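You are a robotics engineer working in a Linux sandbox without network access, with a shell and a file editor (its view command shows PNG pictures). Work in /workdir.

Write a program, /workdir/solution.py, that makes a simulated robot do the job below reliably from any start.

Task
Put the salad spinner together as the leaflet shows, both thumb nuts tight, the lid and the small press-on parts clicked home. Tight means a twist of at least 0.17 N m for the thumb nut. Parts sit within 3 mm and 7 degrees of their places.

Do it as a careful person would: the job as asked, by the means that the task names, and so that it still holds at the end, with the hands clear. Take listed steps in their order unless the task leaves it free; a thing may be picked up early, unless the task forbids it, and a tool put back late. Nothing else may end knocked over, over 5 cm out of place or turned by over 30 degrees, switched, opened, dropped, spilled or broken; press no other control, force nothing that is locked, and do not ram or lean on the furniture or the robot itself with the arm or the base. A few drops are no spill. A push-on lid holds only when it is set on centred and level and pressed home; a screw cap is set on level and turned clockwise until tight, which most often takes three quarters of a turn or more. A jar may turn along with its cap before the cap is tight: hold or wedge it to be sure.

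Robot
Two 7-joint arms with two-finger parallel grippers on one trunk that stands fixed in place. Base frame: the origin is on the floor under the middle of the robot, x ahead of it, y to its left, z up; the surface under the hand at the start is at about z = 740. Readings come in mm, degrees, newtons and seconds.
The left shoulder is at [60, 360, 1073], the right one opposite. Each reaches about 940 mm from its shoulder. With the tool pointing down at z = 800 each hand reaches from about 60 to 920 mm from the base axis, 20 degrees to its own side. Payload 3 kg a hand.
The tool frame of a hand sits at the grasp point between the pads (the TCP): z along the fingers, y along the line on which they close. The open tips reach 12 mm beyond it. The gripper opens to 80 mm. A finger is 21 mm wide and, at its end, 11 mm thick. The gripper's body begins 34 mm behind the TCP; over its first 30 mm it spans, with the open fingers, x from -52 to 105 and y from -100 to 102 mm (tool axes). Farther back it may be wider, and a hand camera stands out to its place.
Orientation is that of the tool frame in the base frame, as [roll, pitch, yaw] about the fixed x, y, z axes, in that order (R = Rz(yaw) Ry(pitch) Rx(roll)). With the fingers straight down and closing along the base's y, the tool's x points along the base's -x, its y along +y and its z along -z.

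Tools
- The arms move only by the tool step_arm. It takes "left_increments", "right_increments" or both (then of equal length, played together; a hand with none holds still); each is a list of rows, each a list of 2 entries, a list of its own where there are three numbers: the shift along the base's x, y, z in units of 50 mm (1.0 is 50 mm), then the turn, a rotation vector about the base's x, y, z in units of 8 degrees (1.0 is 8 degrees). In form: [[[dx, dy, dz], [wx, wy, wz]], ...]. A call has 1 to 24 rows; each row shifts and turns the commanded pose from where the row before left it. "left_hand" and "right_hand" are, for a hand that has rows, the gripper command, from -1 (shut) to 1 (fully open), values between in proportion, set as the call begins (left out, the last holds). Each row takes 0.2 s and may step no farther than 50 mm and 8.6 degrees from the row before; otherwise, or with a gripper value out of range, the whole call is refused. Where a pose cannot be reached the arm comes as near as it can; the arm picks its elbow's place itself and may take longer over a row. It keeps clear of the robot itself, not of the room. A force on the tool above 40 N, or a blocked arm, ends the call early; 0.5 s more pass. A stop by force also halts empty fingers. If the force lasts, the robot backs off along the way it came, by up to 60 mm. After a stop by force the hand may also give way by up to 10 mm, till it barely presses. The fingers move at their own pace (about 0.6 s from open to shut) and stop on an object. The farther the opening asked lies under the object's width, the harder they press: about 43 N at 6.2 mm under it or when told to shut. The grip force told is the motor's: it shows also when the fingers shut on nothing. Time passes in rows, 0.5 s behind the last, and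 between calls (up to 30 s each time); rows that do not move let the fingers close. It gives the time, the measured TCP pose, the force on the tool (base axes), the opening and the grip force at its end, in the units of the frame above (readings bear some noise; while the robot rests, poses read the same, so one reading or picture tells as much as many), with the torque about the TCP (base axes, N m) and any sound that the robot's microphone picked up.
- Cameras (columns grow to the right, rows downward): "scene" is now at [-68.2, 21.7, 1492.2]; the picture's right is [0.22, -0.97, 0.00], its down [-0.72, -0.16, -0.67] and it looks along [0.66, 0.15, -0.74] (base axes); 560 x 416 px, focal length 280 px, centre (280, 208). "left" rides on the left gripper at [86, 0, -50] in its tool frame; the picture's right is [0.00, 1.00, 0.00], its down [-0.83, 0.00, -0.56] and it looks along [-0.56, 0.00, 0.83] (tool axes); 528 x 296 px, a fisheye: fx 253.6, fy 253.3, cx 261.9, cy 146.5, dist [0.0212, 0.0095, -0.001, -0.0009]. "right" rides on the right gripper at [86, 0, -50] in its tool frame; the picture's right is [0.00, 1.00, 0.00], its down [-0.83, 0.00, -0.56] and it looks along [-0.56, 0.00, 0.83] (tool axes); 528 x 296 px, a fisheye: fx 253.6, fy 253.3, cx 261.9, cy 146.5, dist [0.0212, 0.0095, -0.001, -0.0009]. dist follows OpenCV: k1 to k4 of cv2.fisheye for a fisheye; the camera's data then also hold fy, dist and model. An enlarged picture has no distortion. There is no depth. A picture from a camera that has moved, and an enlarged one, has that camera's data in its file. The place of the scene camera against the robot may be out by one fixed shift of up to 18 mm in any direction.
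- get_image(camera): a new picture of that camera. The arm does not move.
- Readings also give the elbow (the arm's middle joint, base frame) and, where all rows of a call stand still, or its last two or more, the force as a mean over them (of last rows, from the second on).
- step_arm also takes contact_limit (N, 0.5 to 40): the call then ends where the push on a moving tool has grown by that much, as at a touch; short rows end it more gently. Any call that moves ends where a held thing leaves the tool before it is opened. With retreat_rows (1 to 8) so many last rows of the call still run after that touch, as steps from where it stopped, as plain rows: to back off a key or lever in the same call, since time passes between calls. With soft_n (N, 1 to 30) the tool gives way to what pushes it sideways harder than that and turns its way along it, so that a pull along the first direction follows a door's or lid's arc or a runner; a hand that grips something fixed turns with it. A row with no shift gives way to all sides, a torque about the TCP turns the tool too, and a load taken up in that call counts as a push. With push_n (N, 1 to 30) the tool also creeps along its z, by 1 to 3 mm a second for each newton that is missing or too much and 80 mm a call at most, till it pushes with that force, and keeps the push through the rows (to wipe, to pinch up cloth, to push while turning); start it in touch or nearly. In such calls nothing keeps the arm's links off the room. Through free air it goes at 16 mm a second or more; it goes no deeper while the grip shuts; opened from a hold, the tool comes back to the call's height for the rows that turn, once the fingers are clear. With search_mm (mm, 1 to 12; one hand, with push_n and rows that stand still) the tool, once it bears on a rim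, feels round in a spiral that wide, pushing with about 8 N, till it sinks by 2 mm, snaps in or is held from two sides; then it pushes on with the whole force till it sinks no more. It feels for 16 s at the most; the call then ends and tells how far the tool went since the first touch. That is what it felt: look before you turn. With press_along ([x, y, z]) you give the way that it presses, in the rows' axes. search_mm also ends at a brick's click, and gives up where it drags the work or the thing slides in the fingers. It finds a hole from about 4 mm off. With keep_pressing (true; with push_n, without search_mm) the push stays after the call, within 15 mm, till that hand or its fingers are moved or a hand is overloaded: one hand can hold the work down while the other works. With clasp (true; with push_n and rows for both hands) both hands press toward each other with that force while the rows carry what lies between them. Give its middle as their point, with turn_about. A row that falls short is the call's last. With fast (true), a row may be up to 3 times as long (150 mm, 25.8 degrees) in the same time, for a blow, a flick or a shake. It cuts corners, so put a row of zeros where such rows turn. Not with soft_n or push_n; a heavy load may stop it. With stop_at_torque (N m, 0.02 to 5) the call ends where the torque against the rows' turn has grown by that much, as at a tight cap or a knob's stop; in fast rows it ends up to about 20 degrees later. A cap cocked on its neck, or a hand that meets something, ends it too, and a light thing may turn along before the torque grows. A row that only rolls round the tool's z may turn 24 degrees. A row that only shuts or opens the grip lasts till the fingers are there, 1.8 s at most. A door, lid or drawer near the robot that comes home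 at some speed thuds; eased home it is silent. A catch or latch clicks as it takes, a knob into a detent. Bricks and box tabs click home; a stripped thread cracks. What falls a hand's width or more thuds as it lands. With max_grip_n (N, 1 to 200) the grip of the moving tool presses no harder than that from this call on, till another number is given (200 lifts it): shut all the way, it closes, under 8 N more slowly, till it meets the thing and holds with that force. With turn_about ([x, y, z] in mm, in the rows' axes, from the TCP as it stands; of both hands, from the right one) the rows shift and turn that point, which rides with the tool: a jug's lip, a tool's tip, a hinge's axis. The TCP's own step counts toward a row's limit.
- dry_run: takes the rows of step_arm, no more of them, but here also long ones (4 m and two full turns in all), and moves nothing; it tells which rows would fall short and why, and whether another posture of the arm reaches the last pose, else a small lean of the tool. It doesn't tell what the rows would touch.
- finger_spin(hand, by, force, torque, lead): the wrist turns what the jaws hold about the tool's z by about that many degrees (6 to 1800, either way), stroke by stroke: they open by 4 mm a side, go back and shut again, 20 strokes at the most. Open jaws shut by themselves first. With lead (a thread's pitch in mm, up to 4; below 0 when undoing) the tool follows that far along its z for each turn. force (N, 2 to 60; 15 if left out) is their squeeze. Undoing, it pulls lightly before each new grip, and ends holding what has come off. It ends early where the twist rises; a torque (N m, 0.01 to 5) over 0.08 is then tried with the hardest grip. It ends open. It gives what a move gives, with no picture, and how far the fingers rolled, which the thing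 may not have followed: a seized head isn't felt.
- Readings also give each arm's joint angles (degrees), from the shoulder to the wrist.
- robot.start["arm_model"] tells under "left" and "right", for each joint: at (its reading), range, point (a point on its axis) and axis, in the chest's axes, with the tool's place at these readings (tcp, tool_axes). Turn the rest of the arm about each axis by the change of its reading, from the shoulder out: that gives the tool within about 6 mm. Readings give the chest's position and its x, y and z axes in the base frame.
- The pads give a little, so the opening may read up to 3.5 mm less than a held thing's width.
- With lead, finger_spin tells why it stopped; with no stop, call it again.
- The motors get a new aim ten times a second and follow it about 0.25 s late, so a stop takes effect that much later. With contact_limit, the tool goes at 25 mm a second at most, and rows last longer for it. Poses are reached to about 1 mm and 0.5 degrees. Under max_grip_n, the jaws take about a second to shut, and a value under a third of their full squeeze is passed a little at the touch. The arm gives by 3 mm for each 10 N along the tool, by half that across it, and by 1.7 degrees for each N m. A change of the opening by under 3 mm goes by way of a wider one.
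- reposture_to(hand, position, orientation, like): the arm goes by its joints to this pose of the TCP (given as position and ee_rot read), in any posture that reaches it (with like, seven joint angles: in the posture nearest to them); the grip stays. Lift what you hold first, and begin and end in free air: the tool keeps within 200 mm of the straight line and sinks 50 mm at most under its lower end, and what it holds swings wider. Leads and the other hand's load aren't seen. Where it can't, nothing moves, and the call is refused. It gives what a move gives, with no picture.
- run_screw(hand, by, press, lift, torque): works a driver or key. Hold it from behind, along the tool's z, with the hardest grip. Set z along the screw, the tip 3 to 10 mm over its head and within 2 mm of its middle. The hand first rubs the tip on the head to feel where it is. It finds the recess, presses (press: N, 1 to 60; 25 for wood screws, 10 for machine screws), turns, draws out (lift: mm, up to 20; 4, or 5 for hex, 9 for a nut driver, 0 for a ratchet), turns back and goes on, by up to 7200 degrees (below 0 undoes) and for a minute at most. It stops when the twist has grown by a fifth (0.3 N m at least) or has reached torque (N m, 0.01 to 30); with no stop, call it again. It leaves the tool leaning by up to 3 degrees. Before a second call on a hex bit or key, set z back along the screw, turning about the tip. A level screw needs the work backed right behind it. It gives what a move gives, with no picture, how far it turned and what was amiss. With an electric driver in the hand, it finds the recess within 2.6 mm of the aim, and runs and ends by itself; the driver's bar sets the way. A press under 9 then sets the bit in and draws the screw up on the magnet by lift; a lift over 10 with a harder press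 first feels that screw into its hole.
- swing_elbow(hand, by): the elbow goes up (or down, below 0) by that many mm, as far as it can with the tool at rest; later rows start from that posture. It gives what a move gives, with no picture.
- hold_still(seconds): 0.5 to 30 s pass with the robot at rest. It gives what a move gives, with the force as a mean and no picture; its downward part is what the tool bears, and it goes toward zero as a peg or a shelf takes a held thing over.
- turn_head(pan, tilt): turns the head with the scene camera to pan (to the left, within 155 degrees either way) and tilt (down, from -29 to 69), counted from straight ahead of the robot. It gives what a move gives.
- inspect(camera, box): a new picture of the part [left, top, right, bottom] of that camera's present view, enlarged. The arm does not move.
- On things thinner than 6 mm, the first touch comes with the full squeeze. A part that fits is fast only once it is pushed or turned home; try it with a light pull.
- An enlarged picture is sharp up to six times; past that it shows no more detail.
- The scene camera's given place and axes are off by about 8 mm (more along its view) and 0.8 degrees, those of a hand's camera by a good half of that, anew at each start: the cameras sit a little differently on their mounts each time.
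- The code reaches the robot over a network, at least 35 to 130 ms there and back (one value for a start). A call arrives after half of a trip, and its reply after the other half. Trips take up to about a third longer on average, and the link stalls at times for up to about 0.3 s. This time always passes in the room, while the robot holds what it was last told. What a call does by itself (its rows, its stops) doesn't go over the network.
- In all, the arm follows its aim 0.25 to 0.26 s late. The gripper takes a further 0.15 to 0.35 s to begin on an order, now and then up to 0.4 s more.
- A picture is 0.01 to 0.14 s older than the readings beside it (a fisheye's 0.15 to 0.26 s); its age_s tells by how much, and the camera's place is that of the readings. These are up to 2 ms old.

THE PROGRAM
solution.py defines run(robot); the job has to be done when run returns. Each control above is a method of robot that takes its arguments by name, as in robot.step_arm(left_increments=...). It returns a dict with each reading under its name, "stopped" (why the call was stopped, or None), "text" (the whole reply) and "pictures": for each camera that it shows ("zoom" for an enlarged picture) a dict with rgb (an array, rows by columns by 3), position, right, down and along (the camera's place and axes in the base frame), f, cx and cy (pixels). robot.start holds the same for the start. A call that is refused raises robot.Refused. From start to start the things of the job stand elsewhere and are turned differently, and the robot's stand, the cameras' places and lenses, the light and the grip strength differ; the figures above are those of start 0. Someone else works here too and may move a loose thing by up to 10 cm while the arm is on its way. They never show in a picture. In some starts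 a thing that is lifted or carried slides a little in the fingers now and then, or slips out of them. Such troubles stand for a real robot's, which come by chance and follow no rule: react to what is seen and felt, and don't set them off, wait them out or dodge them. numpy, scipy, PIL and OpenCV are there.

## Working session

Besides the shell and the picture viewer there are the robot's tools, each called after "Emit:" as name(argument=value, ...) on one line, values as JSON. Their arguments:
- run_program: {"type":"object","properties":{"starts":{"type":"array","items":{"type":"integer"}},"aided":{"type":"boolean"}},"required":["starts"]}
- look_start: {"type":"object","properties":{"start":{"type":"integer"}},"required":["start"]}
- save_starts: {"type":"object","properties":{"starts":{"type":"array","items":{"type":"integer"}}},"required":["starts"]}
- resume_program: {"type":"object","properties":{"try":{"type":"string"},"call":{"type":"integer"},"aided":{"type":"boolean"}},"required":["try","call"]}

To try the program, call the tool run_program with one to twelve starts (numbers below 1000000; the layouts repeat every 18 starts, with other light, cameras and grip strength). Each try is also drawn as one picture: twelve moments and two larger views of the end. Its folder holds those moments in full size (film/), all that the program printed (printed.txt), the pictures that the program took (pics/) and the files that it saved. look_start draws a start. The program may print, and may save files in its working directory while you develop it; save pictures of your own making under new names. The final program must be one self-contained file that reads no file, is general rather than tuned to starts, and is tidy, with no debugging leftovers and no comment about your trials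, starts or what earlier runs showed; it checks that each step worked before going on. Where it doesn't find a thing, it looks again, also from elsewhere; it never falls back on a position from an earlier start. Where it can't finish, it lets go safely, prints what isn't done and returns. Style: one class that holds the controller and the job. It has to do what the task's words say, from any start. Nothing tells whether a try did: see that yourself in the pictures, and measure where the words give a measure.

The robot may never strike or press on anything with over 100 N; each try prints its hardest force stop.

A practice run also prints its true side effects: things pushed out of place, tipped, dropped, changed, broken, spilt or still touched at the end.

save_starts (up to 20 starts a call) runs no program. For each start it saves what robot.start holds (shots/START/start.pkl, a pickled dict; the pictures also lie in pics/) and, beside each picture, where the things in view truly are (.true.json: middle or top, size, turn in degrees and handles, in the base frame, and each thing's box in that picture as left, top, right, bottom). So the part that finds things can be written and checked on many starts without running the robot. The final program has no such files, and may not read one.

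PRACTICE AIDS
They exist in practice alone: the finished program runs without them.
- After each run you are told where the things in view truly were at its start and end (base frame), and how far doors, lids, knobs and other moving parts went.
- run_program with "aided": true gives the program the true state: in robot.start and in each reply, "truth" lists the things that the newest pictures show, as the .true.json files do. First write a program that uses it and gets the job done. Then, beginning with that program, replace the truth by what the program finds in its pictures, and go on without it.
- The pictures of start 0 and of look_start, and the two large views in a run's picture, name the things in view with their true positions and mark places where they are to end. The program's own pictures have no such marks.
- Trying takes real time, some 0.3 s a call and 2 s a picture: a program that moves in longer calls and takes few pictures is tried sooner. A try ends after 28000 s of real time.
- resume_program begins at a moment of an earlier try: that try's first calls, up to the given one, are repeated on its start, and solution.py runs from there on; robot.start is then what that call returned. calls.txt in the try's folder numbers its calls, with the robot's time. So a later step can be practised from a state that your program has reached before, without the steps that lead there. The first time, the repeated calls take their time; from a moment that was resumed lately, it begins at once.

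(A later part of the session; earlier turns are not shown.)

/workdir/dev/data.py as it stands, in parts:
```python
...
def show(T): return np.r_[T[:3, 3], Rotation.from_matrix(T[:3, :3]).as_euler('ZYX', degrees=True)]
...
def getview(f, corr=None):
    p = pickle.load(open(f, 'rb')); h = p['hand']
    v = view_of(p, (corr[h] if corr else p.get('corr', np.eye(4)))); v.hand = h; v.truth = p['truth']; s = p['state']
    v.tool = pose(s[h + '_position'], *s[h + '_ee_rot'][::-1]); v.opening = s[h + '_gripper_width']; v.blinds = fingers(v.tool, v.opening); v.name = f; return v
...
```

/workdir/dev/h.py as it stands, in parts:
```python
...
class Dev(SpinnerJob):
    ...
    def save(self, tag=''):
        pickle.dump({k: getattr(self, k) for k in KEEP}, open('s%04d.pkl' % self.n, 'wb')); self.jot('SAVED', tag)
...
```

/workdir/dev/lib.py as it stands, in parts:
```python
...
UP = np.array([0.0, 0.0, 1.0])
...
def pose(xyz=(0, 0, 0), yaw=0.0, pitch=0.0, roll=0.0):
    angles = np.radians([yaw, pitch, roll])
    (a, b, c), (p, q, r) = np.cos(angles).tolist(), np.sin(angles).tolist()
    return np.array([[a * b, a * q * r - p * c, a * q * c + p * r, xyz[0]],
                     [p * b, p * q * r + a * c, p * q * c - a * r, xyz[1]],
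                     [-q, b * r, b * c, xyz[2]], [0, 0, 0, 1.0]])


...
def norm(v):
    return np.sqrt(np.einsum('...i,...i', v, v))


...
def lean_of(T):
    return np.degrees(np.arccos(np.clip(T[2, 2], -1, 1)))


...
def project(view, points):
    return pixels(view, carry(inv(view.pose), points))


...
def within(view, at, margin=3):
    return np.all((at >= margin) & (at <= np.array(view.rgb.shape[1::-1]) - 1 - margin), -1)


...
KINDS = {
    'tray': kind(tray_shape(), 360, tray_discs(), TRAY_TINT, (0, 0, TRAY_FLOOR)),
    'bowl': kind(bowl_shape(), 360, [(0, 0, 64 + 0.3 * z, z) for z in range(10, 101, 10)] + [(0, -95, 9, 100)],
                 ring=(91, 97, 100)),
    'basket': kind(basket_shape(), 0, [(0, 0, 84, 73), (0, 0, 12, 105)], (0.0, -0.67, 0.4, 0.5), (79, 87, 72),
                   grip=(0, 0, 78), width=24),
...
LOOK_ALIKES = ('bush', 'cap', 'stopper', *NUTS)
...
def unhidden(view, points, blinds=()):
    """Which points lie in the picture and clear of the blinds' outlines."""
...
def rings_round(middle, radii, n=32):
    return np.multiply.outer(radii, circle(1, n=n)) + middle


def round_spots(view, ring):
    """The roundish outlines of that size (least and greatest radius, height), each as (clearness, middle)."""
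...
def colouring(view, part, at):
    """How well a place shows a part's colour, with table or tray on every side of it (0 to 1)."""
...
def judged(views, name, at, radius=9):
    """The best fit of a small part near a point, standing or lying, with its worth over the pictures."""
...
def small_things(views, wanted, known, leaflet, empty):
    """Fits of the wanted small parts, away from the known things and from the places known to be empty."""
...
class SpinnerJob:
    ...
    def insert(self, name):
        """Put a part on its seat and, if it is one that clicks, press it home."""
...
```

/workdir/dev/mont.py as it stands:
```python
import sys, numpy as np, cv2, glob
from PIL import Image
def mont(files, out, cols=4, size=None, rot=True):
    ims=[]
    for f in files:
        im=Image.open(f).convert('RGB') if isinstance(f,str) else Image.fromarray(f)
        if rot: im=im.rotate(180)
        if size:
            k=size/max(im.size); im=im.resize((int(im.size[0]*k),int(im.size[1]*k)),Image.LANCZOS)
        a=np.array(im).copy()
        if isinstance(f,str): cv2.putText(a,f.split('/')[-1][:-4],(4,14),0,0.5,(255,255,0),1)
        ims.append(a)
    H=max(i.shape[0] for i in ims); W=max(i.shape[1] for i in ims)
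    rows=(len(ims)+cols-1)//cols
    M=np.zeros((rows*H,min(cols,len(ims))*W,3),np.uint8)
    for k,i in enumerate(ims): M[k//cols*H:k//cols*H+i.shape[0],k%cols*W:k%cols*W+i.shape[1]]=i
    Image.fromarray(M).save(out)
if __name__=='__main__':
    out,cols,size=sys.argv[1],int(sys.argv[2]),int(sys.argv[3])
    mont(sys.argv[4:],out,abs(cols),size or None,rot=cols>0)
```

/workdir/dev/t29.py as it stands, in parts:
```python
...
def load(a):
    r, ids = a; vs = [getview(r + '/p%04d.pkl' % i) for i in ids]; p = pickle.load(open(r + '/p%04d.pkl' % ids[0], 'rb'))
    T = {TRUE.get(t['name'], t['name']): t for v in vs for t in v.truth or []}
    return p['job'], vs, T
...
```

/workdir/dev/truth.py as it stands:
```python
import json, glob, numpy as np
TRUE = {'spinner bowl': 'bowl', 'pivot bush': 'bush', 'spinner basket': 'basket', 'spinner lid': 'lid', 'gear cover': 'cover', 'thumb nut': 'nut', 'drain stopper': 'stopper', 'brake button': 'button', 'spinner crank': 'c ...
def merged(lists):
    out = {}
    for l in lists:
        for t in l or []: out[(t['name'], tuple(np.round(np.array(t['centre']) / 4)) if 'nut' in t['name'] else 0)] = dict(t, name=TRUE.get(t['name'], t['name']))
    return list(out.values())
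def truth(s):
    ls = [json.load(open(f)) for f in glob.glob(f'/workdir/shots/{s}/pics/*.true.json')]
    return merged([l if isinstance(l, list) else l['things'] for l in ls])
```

Emit:
run_program(starts=[54,55,56,57,58,59,60,61,62,63,64,65], aided=true)

```text
start 54: the program ran to its end; ended at 234 s after 121 calls; force stops 0; side effects: none; picture: runs/048_start54/film.png
truly, at the start (base frame, mm): spinner bowl middle [566.0, 288.0, 790.0], turned 83.0 degrees; pivot bush middle [653.0, -65.0, 752.0], turned -131.0 degrees; spinner basket middle [757.0, 530.0, 792.0], turned -91.0 degrees; small gear middle [623.0, -221.0, 745.0], turned -13.0 degrees; idler gear middle [601.0, 114.0, 745.0], turned 67.0 degrees; large gear middle [660.0, 6.0, 768.0], turned -90.0 degrees; gear cover middle [745.0, -64.0, 758.0], turned -90.0 degrees; spinner crank middle [523.0, -245.0, 753.0], turned 53.0 degrees; spinner lid middle [541.0, 525.0, 778.0], turned 3.0 degrees; thumb nut middle [725.0, 135.0, 747.0], turned -64.0 degrees; thumb nut middle [483.0, 96.0, 747.0], turned 175.0 degrees; brake button middle [821.0, -114.0, 751.0], turned 180.0 degrees; drain stopper middle [478.0, 143.0, 751.0], turned 56.0 degrees; axle cap middle [455.0, -129.0, 746.0], turned 134.0 degrees; spinner grip middle [846.0, 8.0, 750.0], turned 94.0 degrees; gear tray middle [645.0, -64.0, 749.0], turned -90.0 degrees
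truly, at the end (base frame, mm): spinner bowl middle [566.0, 288.0, 790.0], turned 83.0 degrees; pivot bush middle [653.0, -65.0, 752.0], turned -131.0 degrees; spinner basket middle [757.0, 530.0, 792.0], turned -91.0 degrees; small gear middle [623.0, -221.0, 745.0], turned -13.0 degrees; idler gear middle [601.0, 114.0, 745.0], turned 67.0 degrees; large gear middle [660.0, 6.0, 768.0], turned -90.0 degrees; gear cover middle [745.0, -64.0, 758.0], turned -90.0 degrees; spinner crank middle [523.0, -245.0, 753.0], turned 53.0 degrees; spinner lid middle [541.0, 525.0, 778.0], turned 3.0 degrees; thumb nut middle [725.0, 135.0, 747.0], turned -64.0 degrees; thumb nut middle [483.0, 96.0, 747.0], turned 175.0 degrees; brake button middle [821.0, -114.0, 751.0], turned 180.0 degrees; drain stopper middle [478.0, 143.0, 751.0], turned 56.0 degrees; axle cap middle [455.0, -129.0, 746.0], turned 134.0 degrees; spinner grip middle [846.0, 8.0, 750.0], turned 94.0 degrees; red napkin middle [616.0, -597.0, 762.0]
not found: stopper
Not done: bush, basket, lid, small gear, idler gear, large gear, cover, nut 1, nut 2, button, stopper, crank, cap, grip

start 55: the program ran to its end; ended at 1415 s after 832 calls; force stops 0; side effects: none; picture: runs/048_start55/film.png
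truly, at the start (base frame, mm): spinner bowl middle [725.0, 221.0, 790.0], turned -175.0 degrees; pivot bush middle [680.0, 39.0, 752.0], turned 177.0 degrees; spinner basket middle [874.0, 642.0, 792.0], turned 94.0 degrees; small gear middle [558.0, 147.0, 745.0], turned -84.0 degrees; idler gear middle [632.0, 46.0, 749.0], turned -173.0 degrees; large gear middle [554.0, -251.0, 764.0], turned -162.0 degrees; gear cover middle [795.0, -64.0, 758.0], turned -90.0 degrees; spinner crank middle [878.0, 115.0, 753.0], turned -13.0 degrees; spinner lid middle [631.0, 487.0, 778.0], turned -72.0 degrees; thumb nut middle [732.0, -174.0, 751.0], turned 138.0 degrees; thumb nut middle [498.0, -140.0, 747.0], turned -26.0 degrees; brake button middle [717.0, -230.0, 751.0], turned -172.0 degrees; drain stopper middle [676.0, -44.0, 755.0], turned -165.0 degrees; axle cap middle [514.0, -94.0, 746.0], turned 150.0 degrees; spinner grip middle [644.0, -231.0, 755.0], turned 164.0 degrees; gear tray middle [695.0, -64.0, 749.0], turned -90.0 degrees
truly, at the end (base frame, mm): spinner bowl middle [695.0, 318.0, 790.0], turned 175.0 degrees; pivot bush middle [695.0, 314.0, 756.0], turned 125.0 degrees; spinner basket middle [695.0, 314.0, 802.0], turned -122.0 degrees; small gear middle [696.0, 313.0, 850.0], turned -122.0 degrees; idler gear middle [676.0, 295.0, 850.0], turned 165.0 degrees; large gear middle [637.0, 319.0, 869.0], turned 177.0 degrees; gear cover middle [682.0, 323.0, 859.0], turned 176.0 degrees; spinner crank middle [637.0, 303.0, 891.0], turned -92.0 degrees; spinner lid middle [695.0, 314.0, 866.0], turned 176.0 degrees; thumb nut middle [747.0, 311.0, 868.0], turned -17.0 degrees; thumb nut middle [674.0, 362.0, 868.0], turned 58.0 degrees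; brake button middle [696.0, 314.0, 871.0], turned -178.0 degrees; drain stopper middle [735.0, 378.0, 847.0], turned -173.0 degrees; axle cap middle [637.0, 318.0, 902.0], turned 13.0 degrees; spinner grip middle [636.0, 282.0, 900.0], turned 177.0 degrees; red napkin middle [666.0, -597.0, 762.0]
[drop lid entry] #128 lid: the lid slipped out of the fingers
T0.30+ T0.30+ [drop button aim] #632 button: the button slipped out of the fingers
#735 cap: the cap was not gripped
The salad spinner is put together.

start 56: the program ran to its end; ended at 1250 s after 684 calls; force stops 0; side effects: none; picture: runs/048_start56/film.png
truly, at the start (base frame, mm): spinner bowl middle [645.0, 186.0, 790.0], turned -90.0 degrees; pivot bush middle [595.0, -95.0, 752.0], turned -12.0 degrees; spinner basket middle [793.0, 653.0, 792.0], turned -16.0 degrees; small gear middle [777.0, -299.0, 745.0], turned -67.0 degrees; idler gear middle [812.0, 98.0, 745.0], turned 141.0 degrees; large gear middle [724.0, -20.0, 768.0], turned -89.0 degrees; gear cover middle [810.0, -89.0, 758.0], turned -89.0 degrees; spinner crank middle [633.0, -316.0, 753.0], turned 133.0 degrees; spinner lid middle [705.0, 403.0, 778.0], turned -91.0 degrees; thumb nut middle [505.0, -101.0, 747.0], turned 77.0 degrees; thumb nut middle [567.0, -259.0, 747.0], turned 106.0 degrees; brake button middle [800.0, 261.0, 751.0], turned 152.0 degrees; drain stopper middle [688.0, -150.0, 755.0], turned -13.0 degrees; axle cap middle [513.0, 109.0, 746.0], turned -76.0 degrees; spinner grip middle [578.0, -187.0, 759.0], turned -87.0 degrees; gear tray middle [710.0, -91.0, 749.0], turned -89.0 degrees
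truly, at the end (base frame, mm): spinner bowl middle [631.0, 167.0, 790.0], turned -97.0 degrees; pivot bush middle [635.0, 166.0, 756.0], turned -53.0 degrees; spinner basket middle [634.0, 166.0, 802.0], turned -41.0 degrees; small gear middle [634.0, 166.0, 850.0], turned -37.0 degrees; idler gear middle [654.0, 146.0, 850.0], turned -71.0 degrees; large gear middle [629.0, 109.0, 869.0], turned -98.0 degrees; gear cover middle [625.0, 152.0, 859.0], turned -98.0 degrees; spinner crank middle [644.0, 107.0, 891.0], turned -8.0 degrees; spinner lid middle [635.0, 167.0, 866.0], turned -96.0 degrees; thumb nut middle [587.0, 148.0, 868.0], turned -102.0 degrees; thumb nut middle [641.0, 218.0, 868.0], turned -49.0 degrees; brake button middle [635.0, 166.0, 871.0], turned -155.0 degrees; drain stopper middle [574.0, 209.0, 847.0], turned -153.0 degrees; axle cap middle [629.0, 109.0, 902.0], turned -38.0 degrees; spinner grip middle [665.0, 104.0, 902.0], turned -101.0 degrees; red napkin middle [666.0, -646.0, 762.0]
[drop basket high] #85 basket: the basket slipped out of the fingers
T0.30+ T0.30- T0.25+ [drop grip aim] #678 grip: the grip slipped out of the fingers
#680 grip: there is no room to take the grip
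#680 grip: there is no room to take the grip
#680 grip: there is no room to take the grip
#680 grip: there is no room to take the grip
#680 grip: there is no room to take the grip
#680 grip: there is no room to take the grip
Not done: grip

start 57: the program ran to its end; ended at 2399 s after 1423 calls; force stops 0; side effects: none; picture: runs/048_start57/film.png
truly, at the start (base frame, mm): spinner bowl middle [590.0, 148.0, 790.0], turned 46.0 degrees; pivot bush middle [595.0, -133.0, 752.0], turned 13.0 degrees; spinner basket middle [840.0, 522.0, 792.0], turned -142.0 degrees; small gear middle [723.0, -422.0, 745.0], turned 93.0 degrees; idler gear middle [823.0, 96.0, 745.0], turned 177.0 degrees; large gear middle [742.0, -43.0, 764.0], turned 78.0 degrees; gear cover middle [758.0, -211.0, 758.0], turned -89.0 degrees; spinner crank middle [461.0, -52.0, 753.0], turned -66.0 degrees; spinner lid middle [585.0, 425.0, 778.0], turned -105.0 degrees; thumb nut middle [610.0, -422.0, 747.0], turned 42.0 degrees; thumb nut middle [462.0, -172.0, 747.0], turned 77.0 degrees; brake button middle [714.0, -353.0, 751.0], turned 139.0 degrees; drain stopper middle [635.0, -322.0, 755.0], turned -172.0 degrees; axle cap middle [546.0, -256.0, 750.0], turned 52.0 degrees; spinner grip middle [593.0, -20.0, 755.0], turned -59.0 degrees; red napkin middle [616.0, -746.0, 762.0]
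truly, at the end (base frame, mm): spinner bowl middle [602.0, 149.0, 790.0], turned 39.0 degrees; pivot bush middle [599.0, 152.0, 756.0], turned 61.0 degrees; spinner basket middle [598.0, 152.0, 802.0], turned -124.0 degrees; small gear middle [599.0, 152.0, 850.0], turned -124.0 degrees; idler gear middle [600.0, 180.0, 850.0], turned -143.0 degrees; large gear middle [644.0, 189.0, 869.0], turned 38.0 degrees; gear cover middle [615.0, 156.0, 859.0], turned 39.0 degrees; spinner crank middle [629.0, 178.0, 895.0], turned -142.0 degrees; spinner lid middle [598.0, 153.0, 866.0], turned 39.0 degrees; thumb nut middle [558.0, 120.0, 868.0], turned 126.0 degrees; thumb nut middle [646.0, 132.0, 868.0], turned -55.0 degrees; brake button middle [598.0, 152.0, 871.0], turned -75.0 degrees; drain stopper middle [613.0, 79.0, 847.0], turned 96.0 degrees; axle cap middle [546.0, -256.0, 750.0], turned 52.0 degrees; spinner grip middle [593.0, -20.0, 755.0], turned -59.0 degrees; red napkin middle [616.0, -746.0, 762.0]
#227 small gear: there is no room to fit the small gear
#301 idler gear: the idler gear is no longer where it was
[drop large gear aim] #382 large gear: the large gear slipped out of the fingers
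T0.30+ T0.30+ [drop crank aim] #811 crank: the crank slipped out of the fingers
#819 crank: the crank is no longer where it was
#927 crank: not found: crank
#1041 crank: not found: crank
#1172 crank: not found: crank
#1294 crank: not found: crank
#1422 crank: not found: crank
Not done: crank, cap, grip

start 58: the program ran to its end; ended at 2659 s after 1496 calls; force stops 0; side effects: none; picture: runs/048_start58/film.png
truly, at the start (base frame, mm): spinner bowl middle [710.0, 198.0, 790.0], turned 175.0 degrees; pivot bush middle [623.0, -35.0, 752.0], turned -3.0 degrees; spinner basket middle [846.0, 476.0, 792.0], turned 8.0 degrees; small gear middle [550.0, -39.0, 749.0], turned -173.0 degrees; idler gear middle [607.0, -301.0, 745.0], turned 139.0 degrees; large gear middle [532.0, 280.0, 764.0], turned -124.0 degrees; gear cover middle [745.0, -114.0, 758.0], turned -90.0 degrees; spinner crank middle [505.0, 75.0, 753.0], turned -112.0 degrees; spinner lid middle [615.0, 449.0, 778.0], turned -94.0 degrees; thumb nut middle [616.0, 29.0, 747.0], turned -9.0 degrees; thumb nut middle [621.0, -152.0, 751.0], turned 21.0 degrees; brake button middle [507.0, -130.0, 755.0], turned 90.0 degrees; drain stopper middle [662.0, -310.0, 751.0], turned 20.0 degrees; axle cap middle [663.0, -32.0, 750.0], turned -177.0 degrees; spinner grip middle [514.0, -184.0, 759.0], turned 65.0 degrees; gear tray middle [645.0, -114.0, 749.0], turned -90.0 degrees
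truly, at the end (base frame, mm): spinner bowl middle [715.0, 198.0, 790.0], turned 152.0 degrees; pivot bush middle [713.0, 194.0, 756.0], turned -16.0 degrees; spinner basket middle [712.0, 194.0, 802.0], turned -35.0 degrees; small gear middle [712.0, 194.0, 850.0], turned -122.0 degrees; idler gear middle [686.0, 185.0, 850.0], turned 148.0 degrees; large gear middle [662.0, 223.0, 869.0], turned -107.0 degrees; gear cover middle [704.0, 209.0, 859.0], turned 150.0 degrees; spinner crank middle [657.0, 207.0, 896.0], turned -107.0 degrees; spinner lid middle [713.0, 194.0, 866.0], turned 150.0 degrees; thumb nut middle [715.0, 246.0, 868.0], turned -158.0 degrees; thumb nut middle [758.0, 168.0, 868.0], turned -150.0 degrees; brake button middle [713.0, 195.0, 871.0], turned 120.0 degrees; drain stopper middle [776.0, 234.0, 847.0], turned -112.0 degrees; axle cap middle [663.0, -32.0, 750.0], turned -177.0 degrees; spinner grip middle [514.0, -184.0, 759.0], turned 65.0 degrees; red napkin middle [616.0, -646.0, 762.0]
[drop bush entry] #75 bush: the bush slipped out of the fingers
#173 lid: the lid does not sit at home
#246 lid: the lid does not sit at home
#415 nut 1: the nut 1 was not gripped
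T0.30+ T0.30- T0.25+ [drop crank aim] #849 crank: the crank slipped out of the fingers
#951 crank: not found: crank
#1045 crank: not found: crank
#1162 crank: not found: crank
#1276 crank: not found: crank
#1381 crank: not found: crank
#1495 crank: not found: crank
Not done: crank, cap, grip

start 59: the program ran to its end; ended at 1314 s after 739 calls; force stops 0; side effects: none; picture: runs/048_start59/film.png
truly, at the start (base frame, mm): spinner bowl middle [754.0, 299.0, 790.0], turned 4.0 degrees; pivot bush middle [608.0, 305.0, 748.0], turned -163.0 degrees; spinner basket middle [812.0, 621.0, 792.0], turned -28.0 degrees; small gear middle [554.0, 144.0, 745.0], turned 12.0 degrees; idler gear middle [499.0, -106.0, 749.0], turned 119.0 degrees; large gear middle [660.0, 56.0, 768.0], turned -90.0 degrees; gear cover middle [745.0, -14.0, 758.0], turned -90.0 degrees; spinner crank middle [610.0, -177.0, 753.0], turned -164.0 degrees; spinner lid middle [566.0, 539.0, 778.0], turned -82.0 degrees; thumb nut middle [575.0, -252.0, 747.0], turned -130.0 degrees; thumb nut middle [759.0, 153.0, 747.0], turned -135.0 degrees; brake button middle [540.0, 8.0, 755.0], turned -144.0 degrees; drain stopper middle [700.0, -211.0, 751.0], turned -48.0 degrees; axle cap middle [568.0, 221.0, 746.0], turned 178.0 degrees; spinner grip middle [547.0, 95.0, 759.0], turned 42.0 degrees; gear tray middle [645.0, -14.0, 749.0], turned -90.0 degrees
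truly, at the end (base frame, mm): spinner bowl middle [747.0, 289.0, 790.0], turned 2.0 degrees; pivot bush middle [746.0, 293.0, 756.0], turned 119.0 degrees; spinner basket middle [746.0, 293.0, 802.0], turned -42.0 degrees; small gear middle [746.0, 293.0, 850.0], turned 51.0 degrees; idler gear middle [764.0, 314.0, 850.0], turned 26.0 degrees; large gear middle [805.0, 294.0, 869.0], turned -87.0 degrees; gear cover middle [761.0, 285.0, 859.0], turned 1.0 degrees; spinner crank middle [789.0, 293.0, 891.0], turned -176.0 degrees; spinner lid middle [747.0, 293.0, 866.0], turned 1.0 degrees; thumb nut middle [772.0, 247.0, 868.0], turned -25.0 degrees; thumb nut middle [695.0, 291.0, 868.0], turned -51.0 degrees; brake button middle [746.0, 293.0, 871.0], turned -105.0 degrees; drain stopper middle [713.0, 226.0, 847.0], turned -173.0 degrees; axle cap middle [805.0, 294.0, 901.0], turned 175.0 degrees; spinner grip middle [768.0, 292.0, 900.0], turned 37.0 degrees; red napkin middle [616.0, -547.0, 762.0]
[drop basket aim] #106 basket: the basket slipped out of the fingers
[drop small gear aim] #173 small gear: the small gear slipped out of the fingers
#196 small gear: the small gear was not gripped
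T0.30+ T0.30+ The salad spinner is put together.

start 60: the program ran to its end; ended at 1484 s after 850 calls; force stops 0; side effects: none; picture: runs/048_start60/film.png
truly, at the start (base frame, mm): spinner bowl middle [595.0, 236.0, 790.0], turned -90.0 degrees; pivot bush middle [744.0, 162.0, 748.0], turned -112.0 degrees; spinner basket middle [815.0, 575.0, 792.0], turned -79.0 degrees; small gear middle [456.0, 255.0, 745.0], turned 37.0 degrees; idler gear middle [625.0, -15.0, 749.0], turned -89.0 degrees; large gear middle [615.0, -262.0, 764.0], turned 167.0 degrees; gear cover middle [745.0, -64.0, 758.0], turned -90.0 degrees; spinner crank middle [847.0, 62.0, 753.0], turned -127.0 degrees; spinner lid middle [585.0, 471.0, 778.0], turned -175.0 degrees; thumb nut middle [733.0, -176.0, 751.0], turned 92.0 degrees; thumb nut middle [606.0, 111.0, 747.0], turned -78.0 degrees; brake button middle [462.0, 29.0, 751.0], turned 52.0 degrees; drain stopper middle [521.0, -250.0, 751.0], turned -83.0 degrees; axle cap middle [516.0, -67.0, 750.0], turned 107.0 degrees; spinner grip middle [508.0, 92.0, 755.0], turned -82.0 degrees; gear tray middle [645.0, -64.0, 749.0], turned -90.0 degrees
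truly, at the end (base frame, mm): spinner bowl middle [574.0, 254.0, 790.0], turned -97.0 degrees; pivot bush middle [578.0, 254.0, 756.0], turned -117.0 degrees; spinner basket middle [577.0, 254.0, 802.0], turned -108.0 degrees; small gear middle [578.0, 254.0, 850.0], turned 73.0 degrees; idler gear middle [597.0, 233.0, 850.0], turned 142.0 degrees; large gear middle [571.0, 196.0, 869.0], turned 154.0 degrees; gear cover middle [569.0, 240.0, 859.0], turned -97.0 degrees; spinner crank middle [585.0, 189.0, 891.0], turned -27.0 degrees; spinner lid middle [578.0, 254.0, 866.0], turned -97.0 degrees; thumb nut middle [584.0, 305.0, 868.0], turned -63.0 degrees; thumb nut middle [530.0, 236.0, 868.0], turned 51.0 degrees; brake button middle [579.0, 254.0, 871.0], turned 89.0 degrees; drain stopper middle [517.0, 297.0, 847.0], turned -89.0 degrees; axle cap middle [571.0, 196.0, 901.0], turned 93.0 degrees; spinner grip middle [604.0, 179.0, 900.0], turned -118.0 degrees; red napkin middle [616.0, -596.0, 762.0]
[drop basket aim] #81 basket: the basket slipped out of the fingers
#159 small gear: there is no room to fit the small gear
#215 small gear: there is no room to fit the small gear
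#315 large gear: the large gear is no longer where it was
T0.30+ T0.30+ [drop button entry] #680 button: the button slipped out of the fingers
The salad spinner is put together.

start 61: the program ran to its end; ended at 1341 s after 707 calls; force stops 0; side effects: none; picture: runs/048_start61/film.png
truly, at the start (base frame, mm): spinner bowl middle [666.0, 236.0, 790.0], turned -91.0 degrees; pivot bush middle [507.0, -103.0, 748.0], turned -21.0 degrees; spinner basket middle [882.0, 593.0, 792.0], turned 150.0 degrees; small gear middle [636.0, 95.0, 745.0], turned 68.0 degrees; idler gear middle [688.0, 36.0, 749.0], turned -13.0 degrees; large gear middle [828.0, 248.0, 764.0], turned -78.0 degrees; gear cover middle [795.0, -72.0, 758.0], turned -91.0 degrees; spinner crank middle [833.0, 156.0, 753.0], turned -130.0 degrees; spinner lid middle [581.0, 517.0, 778.0], turned -135.0 degrees; thumb nut middle [597.0, -246.0, 747.0], turned 7.0 degrees; thumb nut middle [611.0, 49.0, 751.0], turned 91.0 degrees; brake button middle [531.0, 117.0, 751.0], turned 90.0 degrees; drain stopper middle [592.0, -116.0, 755.0], turned -138.0 degrees; axle cap middle [584.0, 102.0, 746.0], turned 64.0 degrees; spinner grip middle [700.0, -105.0, 759.0], turned 150.0 degrees; gear tray middle [695.0, -69.0, 749.0], turned -91.0 degrees
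truly, at the end (base frame, mm): spinner bowl middle [661.0, 228.0, 790.0], turned -94.0 degrees; pivot bush middle [665.0, 227.0, 756.0], turned -37.0 degrees; spinner basket middle [665.0, 227.0, 802.0], turned 127.0 degrees; small gear middle [665.0, 226.0, 850.0], turned -143.0 degrees; idler gear middle [684.0, 208.0, 850.0], turned 51.0 degrees; large gear middle [661.0, 170.0, 869.0], turned -34.0 degrees; gear cover middle [657.0, 213.0, 859.0], turned -94.0 degrees; spinner crank middle [674.0, 161.0, 891.0], turned -34.0 degrees; spinner lid middle [664.0, 228.0, 866.0], turned -94.0 degrees; thumb nut middle [617.0, 207.0, 868.0], turned 68.0 degrees; thumb nut middle [668.0, 280.0, 868.0], turned -52.0 degrees; brake button middle [665.0, 227.0, 871.0], turned -94.0 degrees; drain stopper middle [601.0, 267.0, 847.0], turned -153.0 degrees; axle cap middle [660.0, 170.0, 902.0], turned -106.0 degrees; spinner grip middle [691.0, 149.0, 900.0], turned 19.0 degrees; red napkin middle [666.0, -596.0, 762.0]
[drop bush entry] #60 bush: the bush slipped out of the fingers
[drop idler gear aim] #212 idler gear: the idler gear slipped out of the fingers
T0.30+ T0.30+ The salad spinner is put together.

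start 62: the program ran to its end; ended at 1424 s after 812 calls; force stops 0; side effects: none; picture: runs/048_start62/film.png
truly, at the start (base frame, mm): spinner bowl middle [570.0, 177.0, 790.0], turned -94.0 degrees; pivot bush middle [464.0, -139.0, 748.0], turned 109.0 degrees; spinner basket middle [816.0, 558.0, 792.0], turned 148.0 degrees; small gear middle [536.0, -5.0, 745.0], turned -116.0 degrees; idler gear middle [652.0, -259.0, 749.0], turned -141.0 degrees; large gear middle [744.0, 159.0, 764.0], turned -147.0 degrees; gear cover middle [745.0, -164.0, 758.0], turned -90.0 degrees; spinner crank middle [814.0, 61.0, 753.0], turned 118.0 degrees; spinner lid middle [575.0, 447.0, 778.0], turned -4.0 degrees; thumb nut middle [746.0, 82.0, 747.0], turned -123.0 degrees; thumb nut middle [549.0, -375.0, 747.0], turned 100.0 degrees; brake button middle [468.0, -42.0, 751.0], turned 31.0 degrees; drain stopper middle [581.0, -313.0, 751.0], turned 9.0 degrees; axle cap middle [702.0, -382.0, 746.0], turned -112.0 degrees; spinner grip middle [840.0, -79.0, 755.0], turned 78.0 degrees; gear tray middle [645.0, -164.0, 749.0], turned -90.0 degrees
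truly, at the end (base frame, mm): spinner bowl middle [544.0, 154.0, 790.0], turned -103.0 degrees; pivot bush middle [548.0, 153.0, 756.0], turned 149.0 degrees; spinner basket middle [547.0, 153.0, 802.0], turned 101.0 degrees; small gear middle [547.0, 153.0, 850.0], turned 12.0 degrees; idler gear middle [564.0, 130.0, 850.0], turned 85.0 degrees; large gear middle [534.0, 97.0, 869.0], turned -81.0 degrees; gear cover middle [536.0, 140.0, 859.0], turned -104.0 degrees; spinner crank middle [550.0, 99.0, 891.0], turned 9.0 degrees; spinner lid middle [548.0, 153.0, 866.0], turned -104.0 degrees; thumb nut middle [561.0, 204.0, 868.0], turned 106.0 degrees; thumb nut middle [498.0, 141.0, 868.0], turned 129.0 degrees; brake button middle [547.0, 153.0, 871.0], turned -20.0 degrees; drain stopper middle [492.0, 203.0, 847.0], turned -51.0 degrees; axle cap middle [534.0, 97.0, 902.0], turned 96.0 degrees; spinner grip middle [570.0, 103.0, 900.0], turned 131.0 degrees; red napkin middle [616.0, -696.0, 762.0]
[drop bush entry] #85 bush: the bush slipped out of the fingers
[drop nut 1 aim] #320 nut 1: the nut 1 slipped out of the fingers
T0.30- T0.25+ #481 nut 2: the nut 2 is no longer where it was
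T0.30- T0.25+ The salad spinner is put together.

start 63: the program ran to its end; ended at 2129 s after 1193 calls; force stops 0; side effects: none; picture: runs/048_start63/film.png
truly, at the start (base frame, mm): spinner bowl middle [594.0, 254.0, 790.0], turned -92.0 degrees; pivot bush middle [647.0, 109.0, 748.0], turned -77.0 degrees; spinner basket middle [835.0, 613.0, 792.0], turned -85.0 degrees; small gear middle [741.0, -239.0, 745.0], turned -170.0 degrees; idler gear middle [512.0, 114.0, 745.0], turned 116.0 degrees; large gear middle [820.0, 223.0, 764.0], turned 60.0 degrees; gear cover middle [745.0, -64.0, 758.0], turned -90.0 degrees; spinner crank middle [641.0, -131.0, 757.0], turned -113.0 degrees; spinner lid middle [599.0, 502.0, 778.0], turned -105.0 degrees; thumb nut middle [735.0, 236.0, 747.0], turned -80.0 degrees; thumb nut middle [538.0, -240.0, 747.0], turned -10.0 degrees; brake button middle [462.0, -177.0, 751.0], turned -175.0 degrees; drain stopper middle [703.0, 122.0, 751.0], turned 40.0 degrees; axle cap middle [509.0, -105.0, 750.0], turned -177.0 degrees; spinner grip middle [857.0, 83.0, 755.0], turned -152.0 degrees; gear tray middle [645.0, -64.0, 749.0], turned -90.0 degrees
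truly, at the end (base frame, mm): spinner bowl middle [579.0, 248.0, 790.0], turned -99.0 degrees; pivot bush middle [583.0, 248.0, 756.0], turned -142.0 degrees; spinner basket middle [583.0, 248.0, 802.0], turned -112.0 degrees; small gear middle [583.0, 249.0, 850.0], turned 159.0 degrees; idler gear middle [601.0, 227.0, 850.0], turned -93.0 degrees; large gear middle [575.0, 190.0, 869.0], turned 74.0 degrees; gear cover middle [573.0, 233.0, 859.0], turned -98.0 degrees; spinner crank middle [590.0, 186.0, 891.0], turned -16.0 degrees; spinner lid middle [583.0, 248.0, 866.0], turned -98.0 degrees; thumb nut middle [591.0, 299.0, 868.0], turned -81.0 degrees; thumb nut middle [534.0, 231.0, 868.0], turned 163.0 degrees; brake button middle [583.0, 247.0, 871.0], turned 175.0 degrees; drain stopper middle [523.0, 292.0, 847.0], turned 59.0 degrees; axle cap middle [575.0, 190.0, 902.0], turned 161.0 degrees; spinner grip middle [611.0, 180.0, 901.0], turned -122.0 degrees; red napkin middle [616.0, -597.0, 762.0]
#96 basket: the basket is no longer where it was
[drop cover high] #270 cover: the cover slipped out of the fingers
#280 cover: the cover slipped out of the fingers
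#281 cover: the left arm was stopped: stopped in row 1 (left hand): the held thing left the tool; the commanded pose is now the measured one
T0.30+ T0.30+ [drop grip aim] #644 grip: the grip slipped out of the fingers
#650 grip: the grip is no longer where it was
#753 grip: not found: grip
#857 grip: not found: grip
#968 grip: not found: grip
#1075 grip: not found: grip
#1192 grip: not found: grip
Not done: grip

start 64: the program ran to its end; ended at 2430 s after 1440 calls; force stops 0; side effects: none; picture: runs/048_start64/film.png
truly, at the start (base frame, mm): spinner bowl middle [600.0, 138.0, 790.0], turned 176.0 degrees; pivot bush middle [416.0, -276.0, 748.0], turned -129.0 degrees; spinner basket middle [769.0, 541.0, 792.0], turned 170.0 degrees; small gear middle [421.0, 119.0, 745.0], turned 179.0 degrees; idler gear middle [795.0, -3.0, 745.0], turned 57.0 degrees; large gear middle [763.0, 97.0, 764.0], turned 75.0 degrees; gear cover middle [695.0, -164.0, 758.0], turned -90.0 degrees; spinner crank middle [795.0, -115.0, 753.0], turned -120.0 degrees; spinner lid middle [499.0, 447.0, 778.0], turned 162.0 degrees; thumb nut middle [544.0, -72.0, 751.0], turned 120.0 degrees; thumb nut middle [413.0, -118.0, 747.0], turned -129.0 degrees; brake button middle [719.0, -56.0, 755.0], turned 16.0 degrees; drain stopper middle [453.0, -330.0, 751.0], turned -132.0 degrees; axle cap middle [625.0, -329.0, 746.0], turned 7.0 degrees; spinner grip middle [631.0, -275.0, 759.0], turned -173.0 degrees; gear tray middle [595.0, -164.0, 749.0], turned -90.0 degrees
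truly, at the end (base frame, mm): spinner bowl middle [601.0, 157.0, 790.0], turned -178.0 degrees; pivot bush middle [601.0, 152.0, 756.0], turned -51.0 degrees; spinner basket middle [600.0, 152.0, 802.0], turned 127.0 degrees; small gear middle [600.0, 152.0, 850.0], turned -145.0 degrees; idler gear middle [583.0, 131.0, 850.0], turned 54.0 degrees; large gear middle [543.0, 150.0, 869.0], turned 136.0 degrees; gear cover middle [585.0, 159.0, 859.0], turned -178.0 degrees; spinner crank middle [530.0, 138.0, 896.0], turned -133.0 degrees; spinner lid middle [601.0, 152.0, 866.0], turned -178.0 degrees; thumb nut middle [653.0, 154.0, 868.0], turned -112.0 degrees; thumb nut middle [575.0, 197.0, 868.0], turned 38.0 degrees; brake button middle [600.0, 151.0, 871.0], turned 98.0 degrees; drain stopper middle [634.0, 219.0, 847.0], turned 3.0 degrees; axle cap middle [625.0, -329.0, 746.0], turned 7.0 degrees; spinner grip middle [631.0, -275.0, 759.0], turned -173.0 degrees; red napkin middle [566.0, -697.0, 762.0]
#141 small gear: the small gear is no longer where it was
[drop cover aim] #299 cover: the cover slipped out of the fingers
T0.30+ T0.30+ [drop crank entry] #715 crank: the crank slipped out of the fingers
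#824 crank: not found: crank
#942 crank: not found: crank
#1068 crank: not found: crank
#1200 crank: not found: crank
#1314 crank: not found: crank
#1439 crank: not found: crank
Not done: crank, cap, grip

start 65: the program ran to its end; ended at 1062 s after 592 calls; force stops 0; side effects: none; picture: runs/048_start65/film.png
truly, at the start (base frame, mm): spinner bowl middle [677.0, 218.0, 790.0], turned 3.0 degrees; pivot bush middle [509.0, -178.0, 752.0], turned -166.0 degrees; spinner basket middle [784.0, 561.0, 792.0], turned 80.0 degrees; small gear middle [434.0, 237.0, 745.0], turned -46.0 degrees; idler gear middle [434.0, 173.0, 745.0], turned -96.0 degrees; large gear middle [805.0, -32.0, 764.0], turned -165.0 degrees; gear cover middle [695.0, -114.0, 758.0], turned -90.0 degrees; spinner crank middle [425.0, 100.0, 753.0], turned 174.0 degrees; spinner lid middle [532.0, 480.0, 778.0], turned 22.0 degrees; thumb nut middle [617.0, -142.0, 751.0], turned -163.0 degrees; thumb nut middle [409.0, -119.0, 747.0], turned 90.0 degrees; brake button middle [788.0, -154.0, 751.0], turned 114.0 degrees; drain stopper middle [664.0, -231.0, 755.0], turned 9.0 degrees; axle cap middle [473.0, -268.0, 746.0], turned -130.0 degrees; spinner grip middle [587.0, -282.0, 755.0], turned 16.0 degrees; gear tray middle [595.0, -114.0, 749.0], turned -90.0 degrees
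truly, at the end (base frame, mm): spinner bowl middle [677.0, 218.0, 790.0], turned 3.0 degrees; pivot bush middle [633.0, 176.0, 754.0], turned 178.0 degrees; spinner basket middle [784.0, 561.0, 792.0], turned 80.0 degrees; small gear middle [434.0, 237.0, 745.0], turned -46.0 degrees; idler gear middle [434.0, 173.0, 745.0], turned -96.0 degrees; large gear middle [805.0, -32.0, 764.0], turned -165.0 degrees; gear cover middle [695.0, -114.0, 758.0], turned -90.0 degrees; spinner crank middle [425.0, 100.0, 753.0], turned 174.0 degrees; spinner lid middle [532.0, 480.0, 778.0], turned 22.0 degrees; thumb nut middle [617.0, -142.0, 751.0], turned -163.0 degrees; thumb nut middle [409.0, -119.0, 747.0], turned 90.0 degrees; brake button middle [788.0, -154.0, 751.0], turned 114.0 degrees; drain stopper middle [664.0, -231.0, 755.0], turned 9.0 degrees; axle cap middle [473.0, -268.0, 746.0], turned -130.0 degrees; spinner grip middle [587.0, -282.0, 755.0], turned 16.0 degrees; red napkin middle [566.0, -646.0, 762.0]
#62 bush: the bush slipped out of the fingers
#94 bush: there is no room to take the bush
#122 bush: there is no room to take the bush
#240 bush: not found: bush
#354 bush: not found: bush
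#484 bush: not found: bush
#588 bush: not found: bush
Not done: bush, basket, lid, small gear, idler gear, large gear, cover, nut 1, nut 2, button, stopper, crank, cap, grip
```

```bash
cd /workdir/dev; export OMP_NUM_THREADS=1 OPENBLAS_NUM_THREADS=1; cat > /tmp/s.py <<'E'
import sys; sys.path.insert(0,'/workdir/dev')
from data import *
import lib
r='/workdir/runs/048_start54'; ps=sorted(glob.glob(r+'/p????.pkl')); print(len(ps))
job=pickle.load(open(ps[-1],'rb'))['job']; print(list(job['things']))
for k in (0,18,28,38):
    vs=[getview(f,job['correction']) for f in ps[k:k+10]]
    at=np.array([478,143,740.])
    shown=sorted([v for v in vs if within(v,project(v,at),20)],key=lambda v:norm(at-v.pose[:3,3]))
    large=[(KINDS[n].mesh,T) for n,T in job['things'].items() if 60<KINDS[n].radius<150]
    print(k,[(round(unhidden(v,rings_round(at+15*UP,[16]),large).mean(),2),round(float(colouring(v,KINDS['stopper'],at+11*UP)),2)) for v in shown], judged(shown[:3],'stopper',at).worth, judged(shown[:3],'cap',at).worth, judged(shown[:3],'nut 1',at).worth)
    if k==0: v0=shown[:3]
print({n:show(T)[:3].round() for n,T in job['things'].items() if KINDS[n].radius<60})
from PIL import Image
ims=[]
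for v in v0:
    c=project(v,at).astype(int); im=np.pad(v.rgb,((90,90),(90,90),(0,0)))[c[1]:c[1]+180,c[0]:c[0]+180]; ims.append(cv2.resize(im,(340,340),interpolation=cv2.INTER_CUBIC))
Image.fromarray(np.hstack(ims)).save('/workdir/v/m.png')
E
python /tmp/s.py
```

```text
48
['tray', 'lid', 'cover', 'bowl', 'basket', 'button', 'cap', 'nut 1', 'grip', 'bush', 'nut 2', 'idler gear', 'small gear', 'large gear', 'crank']
0 [(np.float64(1.0), 1.0), (np.float64(0.31), 0.73)] 0.5589190413720926 0.6119120466578077 0.2605365417162415
18 [(np.float64(1.0), 0.94), (np.float64(0.0), 0.08)] 0.22184238881193344 0.3986057274227132 0.12404624357079685
28 [(np.float64(1.0), 0.38), (np.float64(0.47), 0.09), (np.float64(0.06), 0.24)] 0.2439767154956981 0.270615888412768 0.19091140081430613
38 [(np.float64(1.0), 1.0), (np.float64(1.0), 1.0)] 0.8169057537185418 0.506335058554288 0.4285893907400624
{'button': array([ 822., -113.,  740.]), 'cap': array([474., 144., 740.]), 'nut 1': array([725., 135., 740.]), 'grip': array([831.,   8., 751.]), 'bush': array([653., -65., 744.]), 'nut 2': array([483.,  96., 740.]), 'idler gear': array([601., 115., 740.]), 'small gear': array([ 623., -220.,  740.]), 'large gear': array([660.,   6., 744.]), 'crank': array([ 513., -257.,  740.])}<sys>:0: UserWarning: Gimbal lock detected. Setting third angle to zero since it is not possible to uniquely determine all angles.
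```

View /workdir/v/m.png

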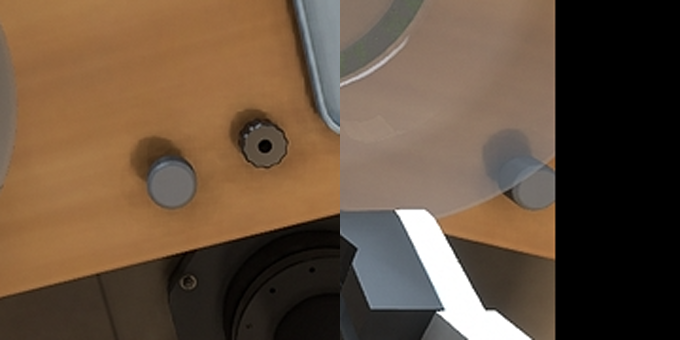

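```bash
cd /workdir/dev; export OMP_NUM_THREADS=1 OPENBLAS_NUM_THREADS=1; cat > /tmp/s.py <<'E'
import sys; sys.path.insert(0,'/workdir/dev')
from data import *
import lib
r='/workdir/runs/048_start54'; ps=sorted(glob.glob(r+'/p????.pkl'))
job=pickle.load(open(ps[-1],'rb'))['job']
J=lib.judged
def spy(views,name,at,radius=9):
    f=J(views,name,at,radius)
    if name in LOOK_ALIKES and f.worth>0.25: print(name,at[:2].round(),len(views),'%.2f'%f.worth,'tilt %.0f'%lean_of(f.pose),end='; ')
    return f
lib.judged=spy
vs=[getview(f,job['correction']) for f in ps[:10]]
small=[n for n in KINDS if KINDS[n].radius<60]; known={n:T for n,T in job['things'].items() if n not in small}
print([(f.name,f.pose[:2,3].round().tolist(),round(float(f.worth),2)) for f in small_things(vs,small,known,job['leaflet'],[])])
at=np.array([455,-129,740.]); ims=[]
for v in vs:
    if within(v,project(v,at),5):
        print(v.name[-9:],unhidden(v,rings_round(at+15*UP,[16])).mean(),colouring(v,KINDS['cap'],at+7*UP),J([v],'cap',at).worth,[(round(float(c),2),a.round().tolist()) for c,a in round_spots(v,KINDS['cap'].ring) if norm(a[:2]-at[:2])<20])
        c=project(v,at).astype(int); im=np.pad(v.rgb,((90,90),(90,90),(0,0)))[c[1]:c[1]+180,c[0]:c[0]+180]; ims.append(cv2.resize(im,(340,340),interpolation=cv2.INTER_CUBIC))
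from PIL import Image
Image.fromarray(np.hstack(ims)).save('/workdir/v/m.png')
E
python /tmp/s.py
```

```text
bush [ 456. -128.] 2 0.70 tilt 0; cap [ 456. -128.] 2 0.76 tilt 0; nut 1 [486.  91.] 2 0.72 tilt 0; cap [486.  91.] 2 0.38 tilt 0; nut 2 [486.  91.] 2 0.72 tilt 0; nut 1 [728. 135.] 1 0.88 tilt 0; cap [728. 135.] 1 0.52 tilt 0; nut 2 [728. 135.] 1 0.88 tilt 0; nut 1 [ 514. -259.] 2 0.30 tilt 90; stopper [ 514. -259.] 2 0.29 tilt 0; cap [ 514. -259.] 2 0.49 tilt 0; nut 2 [ 514. -259.] 2 0.30 tilt 90; bush [654. -65.] 3 0.77 tilt 0; cap [654. -65.] 3 0.46 tilt 90; bush [477. 144.] 1 0.31 tilt 0; stopper [477. 144.] 1 0.62 tilt 60; cap [477. 144.] 1 0.89 tilt 0; bush [ 537. -225.] 3 0.49 tilt 0; stopper [ 537. -225.] 3 0.29 tilt 0; cap [ 537. -225.] 3 0.54 tilt 0; stopper [665. -58.] 3 0.33 tilt 0; cap [665. -58.] 3 0.41 tilt 90; bush [ 534. -243.] 3 0.51 tilt 90; cap [ 534. -243.] 3 0.54 tilt 0; cap [491.  53.] 3 0.25 tilt 0; cap [661. -76.] 2 0.47 tilt 0; nut 1 [485. 132.] 1 0.32 tilt 0; stopper [485. 132.] 1 0.59 tilt 0; cap [485. 132.] 1 0.88 tilt 0; nut 2 [485. 132.] 1 0.32 tilt 0; stopper [801.  53.] 2 0.29 tilt 0; cap [801.  53.] 2 0.27 tilt 90; [('button', [822.0, -113.0], 0.92), ('cap', [474.0, 144.0], 0.88), ('nut 1', [725.0, 135.0], 0.88), ('grip', [831.0, 8.0], 0.82), ('bush', [653.0, -65.0], 0.77), ('nut 2', [483.0, 96.0], 0.72), ('idler gear', [601.0, 115.0], 0.72), ('small gear', [623.0, -220.0], 0.68), ('large gear', [660.0, 6.0], 0.64), ('crank', [513.0, -257.0], 0.52)]
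p0004.pkl 1.0 1.0 0.6894597744754973 [(0.9, [456.0, -128.0, 755.0])]
p0010.pkl 1.0 1.0 0.8293903979194704 [(0.76, [456.0, -131.0, 755.0])]
```

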